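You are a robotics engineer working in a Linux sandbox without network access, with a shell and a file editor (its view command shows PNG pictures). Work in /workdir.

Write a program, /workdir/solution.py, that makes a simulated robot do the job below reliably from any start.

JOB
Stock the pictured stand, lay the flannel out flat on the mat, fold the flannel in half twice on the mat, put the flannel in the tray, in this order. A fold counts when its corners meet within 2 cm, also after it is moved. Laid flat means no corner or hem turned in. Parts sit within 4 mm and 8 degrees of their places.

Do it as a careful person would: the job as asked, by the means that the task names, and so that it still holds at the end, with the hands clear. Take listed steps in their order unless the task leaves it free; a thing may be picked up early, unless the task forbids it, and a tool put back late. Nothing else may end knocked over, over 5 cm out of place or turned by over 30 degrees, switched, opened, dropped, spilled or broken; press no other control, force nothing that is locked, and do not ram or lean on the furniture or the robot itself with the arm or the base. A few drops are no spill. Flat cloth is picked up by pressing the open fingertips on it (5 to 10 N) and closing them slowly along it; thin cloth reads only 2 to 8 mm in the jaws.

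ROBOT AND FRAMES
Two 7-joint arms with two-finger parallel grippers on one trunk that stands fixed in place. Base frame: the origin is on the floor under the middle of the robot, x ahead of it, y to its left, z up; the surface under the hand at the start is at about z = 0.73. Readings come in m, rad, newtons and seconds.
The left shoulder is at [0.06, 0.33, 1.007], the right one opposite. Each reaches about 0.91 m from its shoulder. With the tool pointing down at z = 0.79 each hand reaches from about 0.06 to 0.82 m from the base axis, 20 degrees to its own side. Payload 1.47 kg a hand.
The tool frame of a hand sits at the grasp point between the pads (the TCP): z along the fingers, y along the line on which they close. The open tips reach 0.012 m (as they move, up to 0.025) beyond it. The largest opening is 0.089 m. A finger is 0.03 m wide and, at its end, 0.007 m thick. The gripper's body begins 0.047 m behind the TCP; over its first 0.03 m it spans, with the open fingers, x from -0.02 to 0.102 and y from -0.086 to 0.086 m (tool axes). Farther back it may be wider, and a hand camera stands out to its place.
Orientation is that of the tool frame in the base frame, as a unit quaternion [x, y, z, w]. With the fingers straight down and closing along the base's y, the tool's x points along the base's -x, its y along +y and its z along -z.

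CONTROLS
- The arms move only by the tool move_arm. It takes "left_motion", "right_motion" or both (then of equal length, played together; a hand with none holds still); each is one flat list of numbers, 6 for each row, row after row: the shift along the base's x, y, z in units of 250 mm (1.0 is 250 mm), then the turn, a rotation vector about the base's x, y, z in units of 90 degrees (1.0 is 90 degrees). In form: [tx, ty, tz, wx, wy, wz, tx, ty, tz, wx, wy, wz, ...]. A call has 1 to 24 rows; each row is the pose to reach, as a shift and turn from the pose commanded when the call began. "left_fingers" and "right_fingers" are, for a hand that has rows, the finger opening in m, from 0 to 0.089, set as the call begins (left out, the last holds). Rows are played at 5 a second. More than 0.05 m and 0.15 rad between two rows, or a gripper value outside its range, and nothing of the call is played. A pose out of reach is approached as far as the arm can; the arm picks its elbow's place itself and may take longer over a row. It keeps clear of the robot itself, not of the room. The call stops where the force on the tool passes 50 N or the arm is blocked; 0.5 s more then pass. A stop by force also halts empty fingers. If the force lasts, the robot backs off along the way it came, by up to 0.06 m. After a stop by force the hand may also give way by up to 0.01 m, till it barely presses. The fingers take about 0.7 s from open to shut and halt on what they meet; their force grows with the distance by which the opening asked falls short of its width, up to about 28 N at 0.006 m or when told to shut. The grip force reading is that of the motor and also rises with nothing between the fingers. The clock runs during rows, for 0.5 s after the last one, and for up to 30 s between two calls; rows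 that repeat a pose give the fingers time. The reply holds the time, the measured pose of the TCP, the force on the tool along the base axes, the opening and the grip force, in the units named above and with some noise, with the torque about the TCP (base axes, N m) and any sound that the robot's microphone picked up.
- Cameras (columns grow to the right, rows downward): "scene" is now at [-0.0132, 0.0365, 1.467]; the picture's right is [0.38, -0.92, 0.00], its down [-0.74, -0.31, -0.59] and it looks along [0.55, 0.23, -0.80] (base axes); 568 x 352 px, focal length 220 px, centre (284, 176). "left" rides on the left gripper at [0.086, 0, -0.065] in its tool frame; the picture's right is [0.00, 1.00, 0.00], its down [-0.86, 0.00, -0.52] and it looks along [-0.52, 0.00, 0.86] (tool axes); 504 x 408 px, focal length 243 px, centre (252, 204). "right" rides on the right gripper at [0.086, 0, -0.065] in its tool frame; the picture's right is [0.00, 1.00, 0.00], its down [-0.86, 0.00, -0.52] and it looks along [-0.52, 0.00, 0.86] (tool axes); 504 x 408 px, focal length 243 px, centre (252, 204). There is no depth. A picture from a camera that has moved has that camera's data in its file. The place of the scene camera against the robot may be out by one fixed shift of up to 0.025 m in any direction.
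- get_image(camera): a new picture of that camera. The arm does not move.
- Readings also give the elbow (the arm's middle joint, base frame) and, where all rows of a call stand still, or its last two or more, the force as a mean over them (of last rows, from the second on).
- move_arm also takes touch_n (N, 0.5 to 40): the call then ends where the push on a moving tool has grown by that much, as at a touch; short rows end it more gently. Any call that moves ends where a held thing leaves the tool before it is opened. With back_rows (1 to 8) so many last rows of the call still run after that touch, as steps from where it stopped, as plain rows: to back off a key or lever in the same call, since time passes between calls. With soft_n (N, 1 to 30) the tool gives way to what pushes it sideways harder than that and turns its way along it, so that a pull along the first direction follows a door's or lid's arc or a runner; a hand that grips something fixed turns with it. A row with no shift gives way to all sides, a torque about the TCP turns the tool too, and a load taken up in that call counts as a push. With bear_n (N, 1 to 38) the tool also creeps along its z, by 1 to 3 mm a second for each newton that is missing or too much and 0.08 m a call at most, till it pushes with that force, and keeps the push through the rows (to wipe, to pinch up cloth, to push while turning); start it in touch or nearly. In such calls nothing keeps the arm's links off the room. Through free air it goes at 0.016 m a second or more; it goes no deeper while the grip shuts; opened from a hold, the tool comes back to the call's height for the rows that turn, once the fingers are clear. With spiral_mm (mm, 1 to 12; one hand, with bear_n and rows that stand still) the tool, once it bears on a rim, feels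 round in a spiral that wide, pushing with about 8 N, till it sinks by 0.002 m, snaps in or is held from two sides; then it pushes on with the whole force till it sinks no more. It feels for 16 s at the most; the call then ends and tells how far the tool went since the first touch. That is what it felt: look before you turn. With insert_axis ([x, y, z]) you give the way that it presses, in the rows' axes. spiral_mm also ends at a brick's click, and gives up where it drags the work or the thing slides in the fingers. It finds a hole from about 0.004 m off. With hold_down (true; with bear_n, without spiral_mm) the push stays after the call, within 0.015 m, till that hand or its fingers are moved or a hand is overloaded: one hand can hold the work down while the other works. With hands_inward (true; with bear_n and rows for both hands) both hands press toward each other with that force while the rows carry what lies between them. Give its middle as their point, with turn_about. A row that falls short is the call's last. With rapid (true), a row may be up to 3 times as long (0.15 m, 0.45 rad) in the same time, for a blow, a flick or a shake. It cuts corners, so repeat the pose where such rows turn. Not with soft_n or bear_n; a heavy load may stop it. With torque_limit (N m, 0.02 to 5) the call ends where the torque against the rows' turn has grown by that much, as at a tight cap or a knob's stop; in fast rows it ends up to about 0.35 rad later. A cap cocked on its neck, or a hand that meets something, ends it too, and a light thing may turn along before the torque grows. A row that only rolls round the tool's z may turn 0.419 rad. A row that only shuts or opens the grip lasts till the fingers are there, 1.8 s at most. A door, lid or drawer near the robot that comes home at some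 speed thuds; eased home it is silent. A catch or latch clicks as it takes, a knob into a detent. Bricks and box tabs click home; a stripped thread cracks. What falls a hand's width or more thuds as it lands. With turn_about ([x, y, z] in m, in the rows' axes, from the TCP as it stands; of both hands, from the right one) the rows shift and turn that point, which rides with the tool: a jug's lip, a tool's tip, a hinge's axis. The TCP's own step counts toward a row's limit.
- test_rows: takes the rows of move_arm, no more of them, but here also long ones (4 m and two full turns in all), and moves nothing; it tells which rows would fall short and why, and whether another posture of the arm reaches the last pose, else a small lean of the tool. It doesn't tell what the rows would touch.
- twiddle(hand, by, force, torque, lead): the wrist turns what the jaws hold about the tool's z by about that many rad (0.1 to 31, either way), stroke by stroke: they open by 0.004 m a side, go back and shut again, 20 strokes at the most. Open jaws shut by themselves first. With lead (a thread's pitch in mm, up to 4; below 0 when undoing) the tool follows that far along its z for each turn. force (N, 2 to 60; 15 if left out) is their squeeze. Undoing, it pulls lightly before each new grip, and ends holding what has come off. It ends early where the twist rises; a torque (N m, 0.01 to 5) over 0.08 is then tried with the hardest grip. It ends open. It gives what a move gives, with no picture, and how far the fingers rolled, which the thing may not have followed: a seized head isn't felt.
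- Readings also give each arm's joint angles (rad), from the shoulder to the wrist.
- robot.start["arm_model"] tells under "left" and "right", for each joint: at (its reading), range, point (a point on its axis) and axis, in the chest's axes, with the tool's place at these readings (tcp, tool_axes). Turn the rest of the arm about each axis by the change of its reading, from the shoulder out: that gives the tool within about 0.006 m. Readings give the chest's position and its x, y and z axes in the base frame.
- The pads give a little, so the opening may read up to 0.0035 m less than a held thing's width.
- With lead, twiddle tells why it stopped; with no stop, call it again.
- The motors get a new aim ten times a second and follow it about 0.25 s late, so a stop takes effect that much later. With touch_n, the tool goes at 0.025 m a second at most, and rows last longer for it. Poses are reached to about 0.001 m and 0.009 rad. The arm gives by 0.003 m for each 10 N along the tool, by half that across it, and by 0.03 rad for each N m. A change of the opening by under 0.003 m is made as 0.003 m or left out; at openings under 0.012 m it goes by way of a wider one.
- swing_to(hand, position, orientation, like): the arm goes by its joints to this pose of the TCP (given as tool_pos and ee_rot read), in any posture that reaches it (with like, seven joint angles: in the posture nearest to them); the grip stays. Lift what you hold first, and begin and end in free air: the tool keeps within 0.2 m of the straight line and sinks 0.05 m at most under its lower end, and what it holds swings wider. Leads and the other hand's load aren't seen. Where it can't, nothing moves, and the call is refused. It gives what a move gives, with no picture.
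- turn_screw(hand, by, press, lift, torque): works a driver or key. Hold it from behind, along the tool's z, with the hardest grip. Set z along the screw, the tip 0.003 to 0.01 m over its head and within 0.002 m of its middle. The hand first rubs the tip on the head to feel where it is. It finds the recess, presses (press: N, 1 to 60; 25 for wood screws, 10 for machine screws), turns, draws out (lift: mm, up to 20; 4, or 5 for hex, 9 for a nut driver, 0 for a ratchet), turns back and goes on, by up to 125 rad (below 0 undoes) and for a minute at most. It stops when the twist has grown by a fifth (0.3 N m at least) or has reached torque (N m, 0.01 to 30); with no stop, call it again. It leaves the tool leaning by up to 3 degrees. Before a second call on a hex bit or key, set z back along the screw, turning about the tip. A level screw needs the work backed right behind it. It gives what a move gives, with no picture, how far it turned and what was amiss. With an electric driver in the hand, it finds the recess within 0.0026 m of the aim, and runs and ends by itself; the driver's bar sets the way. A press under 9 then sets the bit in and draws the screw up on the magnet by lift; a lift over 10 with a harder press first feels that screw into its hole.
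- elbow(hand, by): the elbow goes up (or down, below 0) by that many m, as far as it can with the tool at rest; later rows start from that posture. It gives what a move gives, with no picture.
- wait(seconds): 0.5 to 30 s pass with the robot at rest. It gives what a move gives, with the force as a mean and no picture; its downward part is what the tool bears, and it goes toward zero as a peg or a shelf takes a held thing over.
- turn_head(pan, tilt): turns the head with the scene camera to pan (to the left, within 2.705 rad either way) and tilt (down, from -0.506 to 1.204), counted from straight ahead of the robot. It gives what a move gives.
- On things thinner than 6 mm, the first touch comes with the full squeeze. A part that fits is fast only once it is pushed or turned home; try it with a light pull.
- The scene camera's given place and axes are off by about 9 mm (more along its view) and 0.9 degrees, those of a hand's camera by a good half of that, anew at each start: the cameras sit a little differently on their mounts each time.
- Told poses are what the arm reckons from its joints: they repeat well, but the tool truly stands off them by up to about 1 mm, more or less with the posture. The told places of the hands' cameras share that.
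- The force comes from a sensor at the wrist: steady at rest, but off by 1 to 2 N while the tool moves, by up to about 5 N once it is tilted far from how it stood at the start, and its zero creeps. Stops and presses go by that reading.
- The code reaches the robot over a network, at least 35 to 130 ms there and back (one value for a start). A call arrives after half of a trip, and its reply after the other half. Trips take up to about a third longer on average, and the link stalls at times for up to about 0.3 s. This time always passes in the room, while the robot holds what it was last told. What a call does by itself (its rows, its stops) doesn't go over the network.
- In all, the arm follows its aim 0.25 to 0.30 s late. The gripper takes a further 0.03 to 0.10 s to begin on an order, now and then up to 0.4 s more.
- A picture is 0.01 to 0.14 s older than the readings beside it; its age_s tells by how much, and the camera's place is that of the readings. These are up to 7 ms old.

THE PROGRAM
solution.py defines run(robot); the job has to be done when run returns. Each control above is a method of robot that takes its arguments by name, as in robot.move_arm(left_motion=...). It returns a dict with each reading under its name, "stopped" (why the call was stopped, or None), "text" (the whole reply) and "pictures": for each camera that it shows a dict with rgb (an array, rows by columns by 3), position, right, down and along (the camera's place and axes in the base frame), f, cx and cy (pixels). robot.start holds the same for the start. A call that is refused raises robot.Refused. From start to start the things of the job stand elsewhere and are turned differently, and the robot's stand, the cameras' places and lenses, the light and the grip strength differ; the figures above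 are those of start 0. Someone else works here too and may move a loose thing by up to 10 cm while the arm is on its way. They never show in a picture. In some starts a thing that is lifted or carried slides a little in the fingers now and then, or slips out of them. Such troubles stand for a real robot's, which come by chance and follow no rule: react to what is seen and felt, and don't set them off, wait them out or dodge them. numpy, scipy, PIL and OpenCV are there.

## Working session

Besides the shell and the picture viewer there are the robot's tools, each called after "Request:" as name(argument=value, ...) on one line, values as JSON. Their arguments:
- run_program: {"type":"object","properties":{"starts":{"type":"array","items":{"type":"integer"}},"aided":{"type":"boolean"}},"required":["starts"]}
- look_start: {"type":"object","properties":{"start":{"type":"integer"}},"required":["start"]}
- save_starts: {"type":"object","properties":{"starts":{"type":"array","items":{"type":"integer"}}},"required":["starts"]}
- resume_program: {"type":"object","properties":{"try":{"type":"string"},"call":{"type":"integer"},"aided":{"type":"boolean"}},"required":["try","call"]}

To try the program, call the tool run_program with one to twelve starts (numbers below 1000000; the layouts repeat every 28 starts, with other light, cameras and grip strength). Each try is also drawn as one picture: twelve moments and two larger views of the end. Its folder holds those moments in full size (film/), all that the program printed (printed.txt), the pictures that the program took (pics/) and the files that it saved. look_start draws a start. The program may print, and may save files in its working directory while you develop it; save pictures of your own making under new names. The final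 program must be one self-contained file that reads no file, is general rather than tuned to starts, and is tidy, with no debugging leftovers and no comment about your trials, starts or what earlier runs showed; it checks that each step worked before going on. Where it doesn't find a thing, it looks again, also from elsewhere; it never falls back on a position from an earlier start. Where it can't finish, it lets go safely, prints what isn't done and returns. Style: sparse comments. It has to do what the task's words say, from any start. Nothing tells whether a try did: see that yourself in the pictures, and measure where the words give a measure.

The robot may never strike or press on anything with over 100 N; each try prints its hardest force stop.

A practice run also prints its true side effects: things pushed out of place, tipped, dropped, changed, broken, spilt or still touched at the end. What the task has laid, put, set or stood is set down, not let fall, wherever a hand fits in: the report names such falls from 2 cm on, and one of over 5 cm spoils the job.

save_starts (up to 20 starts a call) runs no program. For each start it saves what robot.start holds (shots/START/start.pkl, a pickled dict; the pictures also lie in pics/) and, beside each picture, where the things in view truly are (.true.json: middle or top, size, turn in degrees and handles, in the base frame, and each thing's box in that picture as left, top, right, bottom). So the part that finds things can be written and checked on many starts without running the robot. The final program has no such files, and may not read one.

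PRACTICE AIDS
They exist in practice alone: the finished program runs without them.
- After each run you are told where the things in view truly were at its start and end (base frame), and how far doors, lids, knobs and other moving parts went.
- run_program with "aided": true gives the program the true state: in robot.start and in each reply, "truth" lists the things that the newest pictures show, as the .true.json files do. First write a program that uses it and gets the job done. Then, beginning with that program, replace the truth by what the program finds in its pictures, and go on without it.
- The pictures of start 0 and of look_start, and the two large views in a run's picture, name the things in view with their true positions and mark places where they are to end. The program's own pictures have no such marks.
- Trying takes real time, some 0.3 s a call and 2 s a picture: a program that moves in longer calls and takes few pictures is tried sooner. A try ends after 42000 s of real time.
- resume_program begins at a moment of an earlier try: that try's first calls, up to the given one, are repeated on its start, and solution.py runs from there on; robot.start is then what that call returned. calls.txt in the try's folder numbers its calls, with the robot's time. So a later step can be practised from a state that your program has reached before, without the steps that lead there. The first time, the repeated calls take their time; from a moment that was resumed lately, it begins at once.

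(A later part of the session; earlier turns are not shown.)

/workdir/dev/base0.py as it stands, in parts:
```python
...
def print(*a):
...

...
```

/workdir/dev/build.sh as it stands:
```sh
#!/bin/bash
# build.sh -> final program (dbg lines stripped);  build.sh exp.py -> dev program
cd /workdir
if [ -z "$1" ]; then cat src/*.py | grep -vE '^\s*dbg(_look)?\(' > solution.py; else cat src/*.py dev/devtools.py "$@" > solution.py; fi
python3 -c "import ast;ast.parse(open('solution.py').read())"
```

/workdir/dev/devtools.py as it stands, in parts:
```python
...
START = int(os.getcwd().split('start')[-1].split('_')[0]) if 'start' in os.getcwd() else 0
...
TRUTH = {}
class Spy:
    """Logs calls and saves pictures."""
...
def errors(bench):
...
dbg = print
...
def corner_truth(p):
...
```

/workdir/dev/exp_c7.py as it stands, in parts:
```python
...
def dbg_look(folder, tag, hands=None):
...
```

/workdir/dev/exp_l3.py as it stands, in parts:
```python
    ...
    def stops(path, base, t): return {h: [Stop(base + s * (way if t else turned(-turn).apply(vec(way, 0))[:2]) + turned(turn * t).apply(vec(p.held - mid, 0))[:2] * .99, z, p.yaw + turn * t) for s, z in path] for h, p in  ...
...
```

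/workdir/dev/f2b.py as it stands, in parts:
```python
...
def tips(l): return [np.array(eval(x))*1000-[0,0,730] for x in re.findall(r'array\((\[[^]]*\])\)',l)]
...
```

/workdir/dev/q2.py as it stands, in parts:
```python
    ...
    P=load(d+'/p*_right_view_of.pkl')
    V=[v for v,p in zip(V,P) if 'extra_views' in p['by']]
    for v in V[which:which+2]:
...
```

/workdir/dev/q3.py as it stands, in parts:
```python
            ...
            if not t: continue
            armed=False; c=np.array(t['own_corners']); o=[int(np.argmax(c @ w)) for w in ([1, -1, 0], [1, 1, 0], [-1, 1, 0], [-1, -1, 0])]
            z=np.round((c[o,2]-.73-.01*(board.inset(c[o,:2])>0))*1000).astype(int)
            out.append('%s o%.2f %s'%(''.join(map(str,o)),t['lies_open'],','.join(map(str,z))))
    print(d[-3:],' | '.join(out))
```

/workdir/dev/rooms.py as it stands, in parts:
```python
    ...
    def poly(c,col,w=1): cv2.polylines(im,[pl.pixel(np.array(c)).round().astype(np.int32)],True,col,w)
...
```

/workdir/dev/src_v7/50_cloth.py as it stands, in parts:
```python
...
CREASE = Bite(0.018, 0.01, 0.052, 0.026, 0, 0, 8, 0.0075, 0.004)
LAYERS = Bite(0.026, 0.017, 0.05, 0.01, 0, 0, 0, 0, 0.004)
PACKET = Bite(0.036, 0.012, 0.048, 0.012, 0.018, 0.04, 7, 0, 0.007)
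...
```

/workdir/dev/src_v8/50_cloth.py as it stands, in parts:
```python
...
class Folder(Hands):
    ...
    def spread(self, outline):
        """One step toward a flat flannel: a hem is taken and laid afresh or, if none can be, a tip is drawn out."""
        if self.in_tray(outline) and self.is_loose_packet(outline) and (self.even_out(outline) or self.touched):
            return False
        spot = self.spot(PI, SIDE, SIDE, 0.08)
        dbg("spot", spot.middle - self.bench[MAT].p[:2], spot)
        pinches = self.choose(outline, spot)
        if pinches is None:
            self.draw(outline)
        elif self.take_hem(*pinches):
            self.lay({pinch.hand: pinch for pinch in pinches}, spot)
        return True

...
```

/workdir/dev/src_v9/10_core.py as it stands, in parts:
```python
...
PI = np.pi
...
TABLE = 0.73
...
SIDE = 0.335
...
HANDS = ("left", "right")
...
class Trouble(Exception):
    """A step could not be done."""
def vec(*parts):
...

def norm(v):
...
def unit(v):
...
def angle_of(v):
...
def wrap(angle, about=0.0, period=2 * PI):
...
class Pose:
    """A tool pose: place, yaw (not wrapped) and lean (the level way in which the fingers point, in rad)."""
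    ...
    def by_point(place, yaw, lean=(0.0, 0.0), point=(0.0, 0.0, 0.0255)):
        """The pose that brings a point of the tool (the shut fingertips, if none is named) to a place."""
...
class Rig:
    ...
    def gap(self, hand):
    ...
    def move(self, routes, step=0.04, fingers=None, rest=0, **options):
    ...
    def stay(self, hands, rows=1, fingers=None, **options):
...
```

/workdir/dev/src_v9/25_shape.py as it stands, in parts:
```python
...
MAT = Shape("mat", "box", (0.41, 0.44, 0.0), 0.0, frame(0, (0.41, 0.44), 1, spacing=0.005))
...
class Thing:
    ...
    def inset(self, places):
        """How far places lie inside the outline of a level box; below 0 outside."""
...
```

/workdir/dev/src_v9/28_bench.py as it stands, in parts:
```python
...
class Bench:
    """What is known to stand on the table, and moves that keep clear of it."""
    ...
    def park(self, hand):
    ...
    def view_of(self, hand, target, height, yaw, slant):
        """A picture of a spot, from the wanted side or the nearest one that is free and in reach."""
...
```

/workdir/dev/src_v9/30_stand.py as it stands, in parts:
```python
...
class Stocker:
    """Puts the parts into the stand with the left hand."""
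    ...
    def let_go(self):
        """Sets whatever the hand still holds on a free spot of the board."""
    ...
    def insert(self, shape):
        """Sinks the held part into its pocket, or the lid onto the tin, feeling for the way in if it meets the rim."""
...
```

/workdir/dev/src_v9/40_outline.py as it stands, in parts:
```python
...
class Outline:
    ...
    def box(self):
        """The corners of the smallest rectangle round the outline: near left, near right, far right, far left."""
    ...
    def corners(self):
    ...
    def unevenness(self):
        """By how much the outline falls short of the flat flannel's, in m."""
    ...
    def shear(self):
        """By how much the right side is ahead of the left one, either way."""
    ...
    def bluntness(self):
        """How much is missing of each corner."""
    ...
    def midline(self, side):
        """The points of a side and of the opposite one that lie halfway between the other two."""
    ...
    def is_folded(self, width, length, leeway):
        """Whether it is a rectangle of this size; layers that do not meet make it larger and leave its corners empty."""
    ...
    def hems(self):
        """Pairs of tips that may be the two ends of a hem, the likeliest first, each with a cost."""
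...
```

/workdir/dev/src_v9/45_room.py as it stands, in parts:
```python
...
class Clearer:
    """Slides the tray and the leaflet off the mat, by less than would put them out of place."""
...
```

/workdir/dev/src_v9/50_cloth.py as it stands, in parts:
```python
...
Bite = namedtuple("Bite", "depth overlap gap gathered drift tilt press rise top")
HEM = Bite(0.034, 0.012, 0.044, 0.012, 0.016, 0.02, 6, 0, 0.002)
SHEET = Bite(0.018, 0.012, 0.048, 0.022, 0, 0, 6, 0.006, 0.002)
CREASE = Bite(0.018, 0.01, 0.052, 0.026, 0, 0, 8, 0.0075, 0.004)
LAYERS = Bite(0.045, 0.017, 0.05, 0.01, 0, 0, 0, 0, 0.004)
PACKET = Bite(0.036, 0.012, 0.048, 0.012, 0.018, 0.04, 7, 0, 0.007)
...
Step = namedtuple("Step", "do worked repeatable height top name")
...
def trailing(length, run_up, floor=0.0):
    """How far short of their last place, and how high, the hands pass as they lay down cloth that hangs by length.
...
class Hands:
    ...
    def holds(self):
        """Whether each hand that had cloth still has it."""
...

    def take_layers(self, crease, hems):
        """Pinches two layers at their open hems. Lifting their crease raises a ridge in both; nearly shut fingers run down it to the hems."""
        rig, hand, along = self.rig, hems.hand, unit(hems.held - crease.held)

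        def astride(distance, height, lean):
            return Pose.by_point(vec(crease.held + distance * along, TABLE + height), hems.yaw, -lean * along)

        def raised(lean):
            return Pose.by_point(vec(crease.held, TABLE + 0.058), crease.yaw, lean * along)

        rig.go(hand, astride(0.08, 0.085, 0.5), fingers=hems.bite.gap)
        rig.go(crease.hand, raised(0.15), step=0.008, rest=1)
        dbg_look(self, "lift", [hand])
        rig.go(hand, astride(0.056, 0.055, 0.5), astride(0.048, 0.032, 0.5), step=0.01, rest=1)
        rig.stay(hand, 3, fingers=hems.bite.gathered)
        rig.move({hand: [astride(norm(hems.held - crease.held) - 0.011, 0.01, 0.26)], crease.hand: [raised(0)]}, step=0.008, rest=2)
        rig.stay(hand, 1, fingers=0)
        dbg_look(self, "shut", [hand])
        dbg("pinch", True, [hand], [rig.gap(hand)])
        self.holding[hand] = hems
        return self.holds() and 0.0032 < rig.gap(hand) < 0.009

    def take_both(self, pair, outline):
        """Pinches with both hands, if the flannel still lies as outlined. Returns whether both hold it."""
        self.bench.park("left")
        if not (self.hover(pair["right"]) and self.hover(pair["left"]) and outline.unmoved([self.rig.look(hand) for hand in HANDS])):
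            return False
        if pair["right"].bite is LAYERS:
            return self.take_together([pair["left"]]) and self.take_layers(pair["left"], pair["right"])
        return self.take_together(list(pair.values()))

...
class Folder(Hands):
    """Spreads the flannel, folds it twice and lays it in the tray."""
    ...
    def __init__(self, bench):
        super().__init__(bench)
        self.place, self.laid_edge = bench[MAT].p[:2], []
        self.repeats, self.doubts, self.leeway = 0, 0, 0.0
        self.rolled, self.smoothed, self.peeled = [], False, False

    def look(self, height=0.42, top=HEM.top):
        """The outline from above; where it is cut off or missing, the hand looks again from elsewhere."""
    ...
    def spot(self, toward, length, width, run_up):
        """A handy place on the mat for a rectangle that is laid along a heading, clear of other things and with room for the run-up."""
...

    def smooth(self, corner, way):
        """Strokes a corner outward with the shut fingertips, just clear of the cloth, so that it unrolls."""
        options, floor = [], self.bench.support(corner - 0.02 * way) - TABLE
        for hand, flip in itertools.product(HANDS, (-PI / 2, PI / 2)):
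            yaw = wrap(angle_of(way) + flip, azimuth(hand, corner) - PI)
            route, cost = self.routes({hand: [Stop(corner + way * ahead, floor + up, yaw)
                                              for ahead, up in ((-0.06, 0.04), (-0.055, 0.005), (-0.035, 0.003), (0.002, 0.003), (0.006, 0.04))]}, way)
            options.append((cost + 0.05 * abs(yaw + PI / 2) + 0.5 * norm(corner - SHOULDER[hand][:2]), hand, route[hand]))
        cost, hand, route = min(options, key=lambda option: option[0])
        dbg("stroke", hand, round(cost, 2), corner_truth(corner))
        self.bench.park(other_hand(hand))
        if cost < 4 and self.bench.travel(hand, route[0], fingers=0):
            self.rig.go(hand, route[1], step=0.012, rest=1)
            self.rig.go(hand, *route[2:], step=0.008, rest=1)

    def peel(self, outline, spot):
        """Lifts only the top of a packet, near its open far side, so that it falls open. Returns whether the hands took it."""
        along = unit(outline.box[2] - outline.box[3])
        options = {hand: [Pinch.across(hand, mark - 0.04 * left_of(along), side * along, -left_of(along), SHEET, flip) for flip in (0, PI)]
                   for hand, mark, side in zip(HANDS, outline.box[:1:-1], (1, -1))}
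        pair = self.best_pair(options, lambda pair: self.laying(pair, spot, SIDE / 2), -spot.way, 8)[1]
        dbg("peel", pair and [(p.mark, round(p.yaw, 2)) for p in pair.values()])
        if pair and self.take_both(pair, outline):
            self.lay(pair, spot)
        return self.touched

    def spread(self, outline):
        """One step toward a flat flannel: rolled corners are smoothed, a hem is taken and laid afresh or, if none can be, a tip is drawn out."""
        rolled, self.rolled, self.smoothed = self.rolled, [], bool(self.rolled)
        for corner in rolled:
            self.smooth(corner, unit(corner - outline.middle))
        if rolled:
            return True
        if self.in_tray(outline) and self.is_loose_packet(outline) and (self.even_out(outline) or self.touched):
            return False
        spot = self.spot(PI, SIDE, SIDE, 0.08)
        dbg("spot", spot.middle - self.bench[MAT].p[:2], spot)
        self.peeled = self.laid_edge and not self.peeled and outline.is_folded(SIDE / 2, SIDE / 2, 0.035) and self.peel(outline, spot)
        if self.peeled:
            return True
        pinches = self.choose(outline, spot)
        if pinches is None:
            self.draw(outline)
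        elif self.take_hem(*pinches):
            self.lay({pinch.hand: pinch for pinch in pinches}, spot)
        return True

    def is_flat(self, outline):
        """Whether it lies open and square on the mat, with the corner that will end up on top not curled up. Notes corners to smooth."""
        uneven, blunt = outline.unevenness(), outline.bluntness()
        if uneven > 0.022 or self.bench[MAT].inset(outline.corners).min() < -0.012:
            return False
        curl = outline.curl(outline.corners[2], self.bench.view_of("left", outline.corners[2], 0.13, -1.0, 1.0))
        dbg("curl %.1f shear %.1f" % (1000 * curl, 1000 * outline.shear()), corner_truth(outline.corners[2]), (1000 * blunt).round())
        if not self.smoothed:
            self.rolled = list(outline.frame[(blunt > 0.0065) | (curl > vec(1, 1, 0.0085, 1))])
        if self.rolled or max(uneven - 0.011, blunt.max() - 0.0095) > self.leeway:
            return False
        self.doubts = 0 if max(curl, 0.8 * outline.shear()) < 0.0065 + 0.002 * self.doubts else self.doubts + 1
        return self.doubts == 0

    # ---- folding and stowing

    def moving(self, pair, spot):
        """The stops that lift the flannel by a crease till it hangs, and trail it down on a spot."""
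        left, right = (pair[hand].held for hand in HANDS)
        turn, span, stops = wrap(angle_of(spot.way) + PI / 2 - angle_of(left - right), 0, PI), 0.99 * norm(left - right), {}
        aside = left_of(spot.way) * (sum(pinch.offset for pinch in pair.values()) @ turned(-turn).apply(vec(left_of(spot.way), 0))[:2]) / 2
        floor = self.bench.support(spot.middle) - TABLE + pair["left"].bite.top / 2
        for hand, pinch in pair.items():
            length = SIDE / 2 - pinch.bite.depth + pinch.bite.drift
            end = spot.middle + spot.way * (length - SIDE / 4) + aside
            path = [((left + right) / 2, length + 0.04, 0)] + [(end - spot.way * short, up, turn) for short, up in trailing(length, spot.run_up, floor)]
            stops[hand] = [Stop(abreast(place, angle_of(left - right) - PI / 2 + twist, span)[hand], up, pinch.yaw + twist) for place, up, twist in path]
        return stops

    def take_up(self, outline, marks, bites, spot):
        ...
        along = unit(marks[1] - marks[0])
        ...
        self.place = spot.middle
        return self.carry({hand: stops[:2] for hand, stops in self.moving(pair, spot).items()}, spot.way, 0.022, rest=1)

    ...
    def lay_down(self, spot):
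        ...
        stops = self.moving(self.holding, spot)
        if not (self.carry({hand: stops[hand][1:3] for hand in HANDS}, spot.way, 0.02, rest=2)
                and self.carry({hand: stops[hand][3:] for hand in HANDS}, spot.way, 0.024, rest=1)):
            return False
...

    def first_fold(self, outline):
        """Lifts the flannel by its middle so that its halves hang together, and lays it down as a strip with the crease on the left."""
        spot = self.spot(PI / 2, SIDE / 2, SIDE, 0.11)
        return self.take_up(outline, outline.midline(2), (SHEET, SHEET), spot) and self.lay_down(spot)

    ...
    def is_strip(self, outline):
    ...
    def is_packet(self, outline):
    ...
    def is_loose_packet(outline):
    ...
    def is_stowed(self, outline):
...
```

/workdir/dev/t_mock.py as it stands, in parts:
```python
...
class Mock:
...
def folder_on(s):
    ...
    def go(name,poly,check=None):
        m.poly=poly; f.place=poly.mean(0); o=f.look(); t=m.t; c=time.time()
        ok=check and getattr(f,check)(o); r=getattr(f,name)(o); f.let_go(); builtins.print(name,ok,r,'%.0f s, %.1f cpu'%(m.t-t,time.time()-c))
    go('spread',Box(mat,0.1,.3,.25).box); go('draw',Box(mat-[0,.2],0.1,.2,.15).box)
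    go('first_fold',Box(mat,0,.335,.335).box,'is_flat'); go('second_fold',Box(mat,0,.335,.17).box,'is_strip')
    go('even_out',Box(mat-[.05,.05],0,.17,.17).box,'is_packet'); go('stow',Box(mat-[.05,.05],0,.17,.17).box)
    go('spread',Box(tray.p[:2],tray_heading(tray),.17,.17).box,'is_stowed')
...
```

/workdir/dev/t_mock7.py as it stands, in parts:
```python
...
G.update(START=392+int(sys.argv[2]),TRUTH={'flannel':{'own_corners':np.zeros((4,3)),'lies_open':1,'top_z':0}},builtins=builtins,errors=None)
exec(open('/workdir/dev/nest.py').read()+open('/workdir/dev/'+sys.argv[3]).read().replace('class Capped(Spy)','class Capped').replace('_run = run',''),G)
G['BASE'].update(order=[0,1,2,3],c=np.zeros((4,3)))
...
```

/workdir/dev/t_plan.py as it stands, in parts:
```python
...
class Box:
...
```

```bash
cd /workdir; python3 - <<'EOF'
import sys; sys.path.insert(0,'dev')
from sub import sub
F='src/50_cloth.py'
s=open(F).read()
def cut(a,b):
    global s
    i=s.index(a); j=s.index(b,i); s=s[:i]+s[j:]
def rep(a,b):
    global s
    assert s.count(a)==1,(s.count(a),a); s=s.replace(a,b)
rep("LAYERS = Bite(0.045,","LAYERS = Bite(0.026,")
# die with push-down
i=s.index("    def take_layers("); j=s.index("    def take_both(")
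s=s[:i]+'''    def take_layers(self, crease, hems):
        """Pinches two layers at their open hems. Lifting their crease raises a ridge in both; nearly shut fingers run down it
        to the hems and sink, which nests the outer layer on the inner one."""
        rig, hand, along, span = self.rig, hems.hand, unit(hems.held - crease.held), norm(hems.held - crease.held)

        def astride(distance, height, lean):
            return Pose.by_point(vec(crease.held + distance * along, TABLE + height), hems.yaw, -lean * along)

        def raised(height, lean=0.0):
            return Pose.by_point(vec(crease.held, TABLE + height), crease.yaw, lean * along)

        rig.go(hand, astride(0.08, 0.112, 0.5), fingers=hems.bite.gap)
        rig.go(crease.hand, raised(0.085, 0.15), step=0.008, rest=1)
        rig.go(hand, astride(0.056, 0.082, 0.5), astride(0.048, 0.059, 0.5), step=0.01, rest=1)
        rig.stay(hand, 3, fingers=hems.bite.gathered)
        for low, high, step in ((0.039, 0.085, 0.008), (0.016, 0.062, 0.005)):
            rig.move({hand: [astride(span - 0.015, low, 0.33)], crease.hand: [raised(high)]}, step=step, rest=2)
        rig.stay(hand, 1, fingers=0)
        dbg_look(self, "shut", [hand])
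        dbg("pinch", True, [hand], [rig.gap(hand)])
        self.holding[hand] = hems
        return self.holds() and 0.0032 < rig.gap(hand) < 0.009

'''+s[j:]
cut("    def smooth(self","    def peel(")
rep('''        """One step toward a flat flannel: rolled corners are smoothed, a hem is taken and laid afresh or, if none can be, a tip is drawn out."""
        rolled, self.rolled, self.smoothed = self.rolled, [], bool(self.rolled)
        for corner in rolled:
            self.smooth(corner, unit(corner - outline.middle))
        if rolled:
            return True
''','''        """One step toward a flat flannel: a hem is taken and laid afresh or, if none can be, a tip is drawn out."""
''')
rep("self.rolled, self.smoothed, self.peeled = [], False, False","self.peeled = False")
i=s.index("    def is_flat("); j=s.index("    # ---- folding and stowing")
s=s[:i]+'''    def is_flat(self, outline):
        """Whether it lies open and square on the mat, with its far corners, which end up on the outside of the packet, not curled up."""
        def curl(index, yaw):
            height = outline.curl(outline.corners[index], self.bench.view_of("left", outline.corners[index], 0.13, yaw, 1.0))
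            dbg("curl %.1f" % (1000 * height), corner_truth(outline.corners[index]))
            return height

        dbg("flat %.1f %.1f" % (1000 * outline.unevenness(), 1000 * outline.shear()), (1000 * outline.bluntness()).round())
        if max(outline.unevenness() - 0.011, outline.bluntness().max() - 0.0095) > self.leeway:
            return False
        if self.bench[MAT].inset(outline.corners).min() < -0.012:
            return False
        limit = 0.0065 + 0.0015 * self.doubts
        even = 0.8 * outline.shear() < limit and curl(2, -1.0) < limit and curl(3, 1.0 - 2 * PI) < limit
        self.doubts = 0 if even else self.doubts + 1
        return even

'''+s[j:]
rep("turn, span, stops = wrap(angle_of(spot.way) + PI / 2 - angle_of(left - right), 0, PI), 0.99 * norm(left - right), {}",
    "turn, span, stops = wrap(angle_of(spot.way) - PI / 2 - angle_of(left - right)), 0.99 * norm(left - right), {}")
rep('''            path = [((left + right) / 2, length + 0.04, 0)] + [(end - spot.way * short, up, turn) for short, up in trailing(length, spot.run_up, floor)]
''','''            path = [(end - spot.way * short, up, turn) for short, up in trailing(length, spot.run_up, floor)]
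            shares = np.arange(0, 1, 0.55 / max(abs(turn), 0.55))
            path = [((1 - share) * (left + right) / 2 + share * path[0][0], path[0][1], share * turn) for share in shares] + path
''')
rep("{hand: stops[:2] for hand, stops in self.moving(pair, spot).items()}","{hand: stops[:-5] for hand, stops in self.moving(pair, spot).items()}")
rep("{hand: stops[hand][1:3] for hand in HANDS}","{hand: stops[hand][-6:-4] for hand in HANDS}")
rep("{hand: stops[hand][3:] for hand in HANDS}, spot.way, 0.024","{hand: stops[hand][-4:] for hand in HANDS}, spot.way, 0.024")
rep('''        """Lifts the flannel by its middle so that its halves hang together, and lays it down as a strip with the crease on the left."""''',
    '''        """Lifts the flannel by its middle so that its halves hang together, turns it and lays it down as a strip with the crease
        on the left and the near half, whose corners were pinched last, underneath."""''')
rep("outline.midline(2), (SHEET, SHEET)","outline.midline(3), (SHEET, SHEET)")
open(F,'w').write(s)
EOF
cat > dev/t_mock8.py <<'EOF'
import sys; sys.path.insert(0,'/workdir/dev')
from t_mock import *
G=Folder.spot.__globals__
for s in map(int,sys.argv[1:]):
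    f,m=folder_on(s); spot=f.spot(PI,SIDE,SIDE,.08); said=[]
    G['dbg']=lambda *a: said.append(a) if a[0] in('plan',) else None
    m.poly=Box(spot.middle,angle_of(spot.way),.335,.335).box; f.place=m.poly.mean(0); o=f.look(); t=m.t; c=time.time()
    ok=f.is_flat(o); t1=m.t; m.log=[]; r=f.first_fold(o); 
    p=f.best=None
    builtins.print(s,'flat',ok,'%.0f s'%(t1-t),'fold',r,'%.0f s %.1f cpu'%(m.t-t1,time.time()-c),said[0][1],spot.middle.round(3),said[0][2].middle.round(3),[(q[0].round(3).tolist(),float(q[1])) for q in said[0][3] or []],flush=True)
EOF
nproc; for k in "0 1 2 3 4 5 6" "7 8 9 10 11 12 13" "14 15 16 17 18 19 20" "21 22 23 24 25 26 27"; do (timeout 550 python3 dev/t_mock8.py $k > /tmp/m8_${k%% *}.txt 2>&1 &) ; done; sleep 100; cat /tmp/m8_*.txt
```

```text
2
0 flat True 12 s fold True 37 s 4.2 cpu 1.0 [0.481 0.212] [0.495 0.195] [([0.49, 0.378], -1.62), ([0.473, 0.044], -1.62)]
1 flat True 12 s fold True 37 s 4.2 cpu 1.0 [0.445 0.209] [0.45  0.207] [([0.445, 0.376], -1.57), ([0.445, 0.043], -1.57)]
2 flat True 12 s fold True 37 s 4.4 cpu 1.0 [0.45  0.209] [0.45  0.183] [([0.45, 0.376], -1.57), ([0.45, 0.043], -1.57)]
3 flat True 12 s fold True 37 s 7.0 cpu 1.12 [0.417 0.205] [0.417 0.17 ] [([0.417, 0.371], -1.57), ([0.417, 0.038], -1.57)]
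4 flat True 12 s fold True 37 s 4.4 cpu 1.0 [0.495 0.264] [0.495 0.233] [([0.495, 0.431], -1.57), ([0.495, 0.097], -1.57)]
5 flat True 12 s fold True 37 s 4.2 cpu 1.0 [0.441 0.195] [0.45 0.17] [([0.441, 0.362], -1.57), ([0.441, 0.028], -1.57)]
6 flat True 12 s fold True 37 s 5.1 cpu 1.0 [0.45  0.205] [0.45 0.17] [([0.45, 0.371], -1.57), ([0.45, 0.038], -1.57)]
14 flat True 12 s fold True 37 s 6.8 cpu 1.42 [0.417 0.283] [0.436 0.282] [([0.417, 0.45], -1.57), ([0.417, 0.116], -1.57)]
15 flat True 12 s fold True 37 s 4.4 cpu 1.0 [0.45  0.181] [0.45  0.158] [([0.45, 0.347], -1.57), ([0.45, 0.014], -1.57)]
16 flat True 12 s fold True 37 s 4.3 cpu 1.0 [0.427 0.209] [0.431 0.195] [([0.427, 0.376], -1.57), ([0.427, 0.043], -1.57)]
17 flat True 12 s fold True 37 s 3.7 cpu 1.0 [0.445 0.195] [0.445 0.17 ] [([0.445, 0.362], -1.57), ([0.445, 0.028], -1.57)]
18 flat True 12 s fold True 37 s 3.9 cpu 1.0 [0.436 0.224] [0.45 0.22] [([0.436, 0.39], -1.57), ([0.436, 0.057], -1.57)]
19 flat True 12 s fold True 37 s 6.8 cpu 1.53 [0.431 0.333] [0.45  0.295] [([0.431, 0.5], -1.57), ([0.431, 0.166], -1.57)]
20 flat True 12 s fold True 37 s 4.5 cpu 1.0 [0.445 0.214] [0.45  0.183] [([0.445, 0.381], -1.57), ([0.445, 0.047], -1.57)]
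21 flat True 12 s fold True 37 s 4.6 cpu 1.0 [0.427 0.233] [0.45  0.232] [([0.427, 0.4], -1.57), ([0.427, 0.066], -1.57)]
22 flat True 12 s fold True 37 s 4.3 cpu 1.34 [0.422 0.14 ] [0.436 0.157] [([0.422, 0.307], -1.57), ([0.422, -0.027], -1.57)]
23 flat True 12 s fold True 37 s 4.7 cpu 1.0 [0.436 0.228] [0.45 0.22] [([0.436, 0.395], -1.57), ([0.436, 0.062], -1.57)]
24 flat True 12 s fold True 37 s 5.3 cpu 1.0 [0.431 0.224] [0.436 0.207] [([0.431, 0.39], -1.57), ([0.431, 0.057], -1.57)]
25 flat True 12 s fold True 37 s 4.8 cpu 1.0 [0.431 0.219] [0.445 0.22 ] [([0.431, 0.386], -1.57), ([0.431, 0.052], -1.57)]
26 flat True 12 s fold True 37 s 4.6 cpu 1.0 [0.45  0.195] [0.45 0.17] [([0.45, 0.362], -1.57), ([0.45, 0.028], -1.57)]
27 flat True 12 s fold True 37 s 5.8 cpu 1.2 [0.422 0.238] [0.427 0.245] [([0.422, 0.405], -1.57), ([0.422, 0.071], -1.57)]
7 flat True 12 s fold True 38 s 6.8 cpu 1.3 [0.441 0.29 ] [0.45 0.27] [([0.457, 0.457], -1.67), ([0.424, 0.123], -1.67)]
8 flat True 12 s fold True 37 s 3.8 cpu 1.0 [0.45  0.255] [0.45  0.233] [([0.458, 0.421], -1.62), ([0.442, 0.087], -1.62)]
9 flat True 12 s fold True 37 s 6.2 cpu 1.03 [0.431 0.185] [0.436 0.158] [([0.431, 0.352], -1.57), ([0.431, 0.019], -1.57)]
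10 flat True 12 s fold True 38 s 6.0 cpu 1.3 [0.5 0.3] [0.495 0.27 ] [([0.5, 0.467], -1.57), ([0.5, 0.133], -1.57)]
11 flat True 12 s fold True 37 s 6.6 cpu 1.5 [0.427 0.309] [0.436 0.295] [([0.427, 0.476], -1.57), ([0.427, 0.143], -1.57)]
12 flat True 12 s fold True 37 s 3.3 cpu 1.0 [0.441 0.219] [0.445 0.207] [([0.441, 0.386], -1.57), ([0.441, 0.052], -1.57)]
13 flat True 12 s fold True 37 s 3.4 cpu 1.03 [0.427 0.176] [0.431 0.158] [([0.427, 0.343], -1.57), ([0.427, 0.009], -1.57)]
```

```bash
cd /workdir; cat > dev/exp_c8.py <<'EOF'

_run = run
CAP = {'t': 850}
class Capped(Spy):
    def __getattr__(s, name):
        if s.last['t'] > CAP['t']: raise Trouble('time cap')
        return Spy.__getattr__(s, name)
_survey = Bench.survey
def _told(bench):
    _survey(bench)
    print(errors(bench), '\nwall', bench.wall - bench[MAT].p[1], bench.rig.mount)
Bench.survey = _told
Stocker.run = Stocker.steady_stand

def true_state():
    t = TRUTH.get('flannel'); c = np.array(t['own_corners'])
    worst = 1000 * max(norm(a - b) for a in c for b in c)
    pairs = sorted(1000 * norm(c[i] - c[j]) for i in range(4) for j in range(i))[:2]
    return t, c, worst, pairs
LINE, BASE = [], {}
def mm(v): return ','.join('%d' % round(1000 * x) for x in v)
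def dbg(*a):
    print(*a)
    if a[0] == 'pinch': LINE.append('g' + ','.join('%.1f' % (1000 * g) for g in a[3]))
    elif str(a[0]).startswith('choose'): LINE.append(a[0][7:10])
    elif str(a[0]).startswith('curl'): LINE.append('c' + a[0][5:])
    elif str(a[0]).startswith('flat '): LINE.append('u%s/s%s/b%d' % (*a[0].split()[1:], a[1].max()))
    elif a[0] == 'STEP':
        t, c, worst, pairs = true_state()
        if a[1].startswith(('flat', 'lay')): BASE['order'] = [int(np.argmax(c @ w)) for w in ([1, 1, 0], [-1, 1, 0], [-1, -1, 0], [1, -1, 0])]
        o = BASE['order']; c = c[o]
        text = ('A%.0f x%s y%s' % (worst, mm(c[:, 0] - c[1, 0]), mm(c[:, 1] - c[1, 1])) if worst < 90 else
                'P%.0f,%.0f far%s near%s' % (*pairs, mm((c[0] - c[1])[:2]), mm((c[3] - c[2])[:2])) if pairs[1] < 60 else ''.join(map(str, o)) + ' o%.2f' % t['lies_open'])
        builtins.print(a[1][:22], ' '.join(LINE), text, 'z' + mm(c[:, 2] - TABLE), '>%d' % a[3], a[4], flush=True)
        LINE.clear()
_look = dbg_look
def dbg_look(folder, tag, hands=None):
    if tag == 'hang' or tag == 'shut' and folder.rig.gap('right') > 0.02: return
    if tag == 'shut' and (hands != ['right'] or 'left' not in folder.holding or folder.holding['left'].bite is not CREASE): return
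    _look(folder, tag, ['right'])
    if tag == 'high' and true_state()[2] < 90:
        LINE.append('hang' + mm(folder.tips('right')[2] - true_state()[1][BASE['order'], 2]))
def extra_views(self, o):
    self.bench.park('left')
    for v in ((0.13, -4.4, 0.9), (0.16, -3.6, 0.3)): self.bench.view_of('right', o.box[2], *v)
    self.bench.park('right')
def _frun(self):
    def untouched_sheet(outline): return not self.touched and outline.unevenness() < 0.016
    def untouched_strip(outline): return not self.touched and outline.is_folded(SIDE / 2, SIDE, self.leeway + 0.004)
    def strip(o):
        LINE.append('v%d %s' % (self.is_strip(o), mm(o.size)))
        return true_state()[3][1] <= 26 and true_state()[2] > 300 and o.is_folded(SIDE / 2, SIDE, 0.01)
    def packet(o):
        LINE.append('v%d%d' % (self.is_packet(o), self.is_loose_packet(o))); extra_views(self, o); return true_state()[2] < 45
    def stowed(o):
        LINE.append('v%d' % self.is_stowed(o)); extra_views(self, o); return True
    steps = [Step(self.spread, self.is_flat, None, 0.42, HEM.top, "flat"),
             Step(self.first_fold, strip, untouched_sheet, 0.35, CREASE.top, "fold1"),
             Step(self.second_fold, packet, untouched_strip, 0.28, PACKET.top, "fold2"),
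             Step(self.stow, stowed, lambda o: true_state()[2] < 45, 0.3, PACKET.top, "stow")]
    self.bench.lowest = TABLE + 0.13
    Clearer(self.bench).run()
    done, stalls, outline = 0, 0, self.look()
    for count in range(99):
        was, step, self.touched, self.leeway = done, steps[done], False, 0.0003 * max(0, min(count, 12) - 8)
        finished = step.do(outline)
        self.let_go()
        outline = self.look(step.height, step.top)
        if finished and step.worked(outline): done, stalls = done + 1, 0
        elif done and stalls < 2 and step.repeatable(outline): stalls += 1
        else: done = 0
        dbg("STEP", step.name, "->", done, "t=%.0f" % self.rig.now["t"])
        if done == len(steps) or was >= 2 and done == 0: return
Folder.run = _frun
def run(robot):
    spy = Capped(robot)
    _run(spy)
    builtins.print('end t=%.0f' % spy.last['t'])
EOF
cat > dev/t_mock9.py <<'EOF'
import sys; sys.path.insert(0,'/workdir/dev')
from t_mock import *
G=Folder.spot.__globals__
G.update(START=392,TRUTH={'flannel':{'own_corners':np.random.rand(4,3)*.01,'lies_open':1,'top_z':0}},builtins=builtins,errors=None)
exec(open('/workdir/dev/'+sys.argv[2]).read().replace('class Capped(Spy)','class Capped').replace('_run = run',''),G)
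f,m=folder_on(int(sys.argv[1])); mat=f.bench[MAT].p[:2]
def go(name,poly,fn=None):
    m.poly=poly; f.place=poly.mean(0); o=f.look(); t=m.t; c=time.time()
    r=fn(f,o) if fn else getattr(f,name)(o); f.let_go(); G['dbg']('STEP',name if name!='is_flat' else 'flat','->',1,'t'); builtins.print(name,r,'%.0f s, %.1f cpu'%(m.t-t,time.time()-c))
go('is_flat',Box(mat,0,.335,.335).box)
go('spread',Box(mat,0,.335,.3).box)
go('first_fold',Box(mat,0,.335,.335).box)
go('second_fold',Box(mat,0,.335,.17).box)
if 'extra_views' in G: go('extra',Box(mat-[.05,.05],0,.17,.17).box,G['extra_views'])
go('even_out',Box(mat-[.05,.05],0,.17,.17).box)
go('stow',Box(mat-[.05,.05],0,.17,.17).box)
EOF
python3 dev/t_mock9.py 5 exp_c8.py 2>&1 | cut -c1-200 | grep -v "^outline\|^unmoved\|^plan\|^spot\|^near\|^ *shut\|^pinch"; dev/build.sh dev/exp_c8.py
```

```text
flat 1.4 0.1 [1. 2. 2. 1.]
curl 1.1 
curl 0.4 
STEP flat -> 1 t
flat u1.4/s0.1/b2 c1.1 c0.4 A8 x8,0,0,8 y-2,0,0,-3 z-723,-725,-725,-726 >1 t
is_flat True 12 s, 0.1 cpu
choose 0.85 [('right', array([0.2821, 0.045 ]), np.float64(-3.14), np.True_, ''), ('left', array([0.6179, 0.045 ]), np.float64(-3.14), np.True_, '')]
  aloft right 5.9
  aloft right 2.7
  aloft left 5.9
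  aloft left 2.7
stretched 0.304 0.31900000000000006 0.0042 0.0042
STEP spread -> 1 t
spread 0.8 g4.2 g4.2 A8 x8,0,0,8 y-2,0,0,-3 z-723,-725,-725,-726 >1 t
spread True 61 s, 1.0 cpu
STEP first_fold -> 1 t
first_fold g4.2,4.2 hang913,915,915,915 A8 x8,0,0,8 y-2,0,0,-3 z-723,-725,-725,-726 >1 t
first_fold True 33 s, 1.7 cpu
STEP second_fold -> 1 t
second_fold g4.2 g4.2 hang905,907,907,907 A8 x8,0,0,8 y-2,0,0,-3 z-723,-725,-725,-726 >1 t
second_fold True 47 s, 0.4 cpu
STEP extra -> 1 t
extra  A8 x8,0,0,8 y-2,0,0,-3 z-723,-725,-725,-726 >1 t
extra None 18 s, 0.1 cpu
STEP even_out -> 1 t
even_out g4.2,4.2 hang913,915,915,915 A8 x8,0,0,8 y-2,0,0,-3 z-723,-725,-725,-726 >1 t
even_out True 35 s, 0.4 cpu
tray from above 0.5562813130667865 
STEP stow -> 1 t
stow g4.2,4.2 hang913,915,915,915 A8 x8,0,0,8 y-2,0,0,-3 z-723,-725,-725,-726 >1 t
stow True 37 s, 0.4 cpu
```

```bash
cd /workdir; cp -r src dev/src_v10
```

```text
(no output)
```

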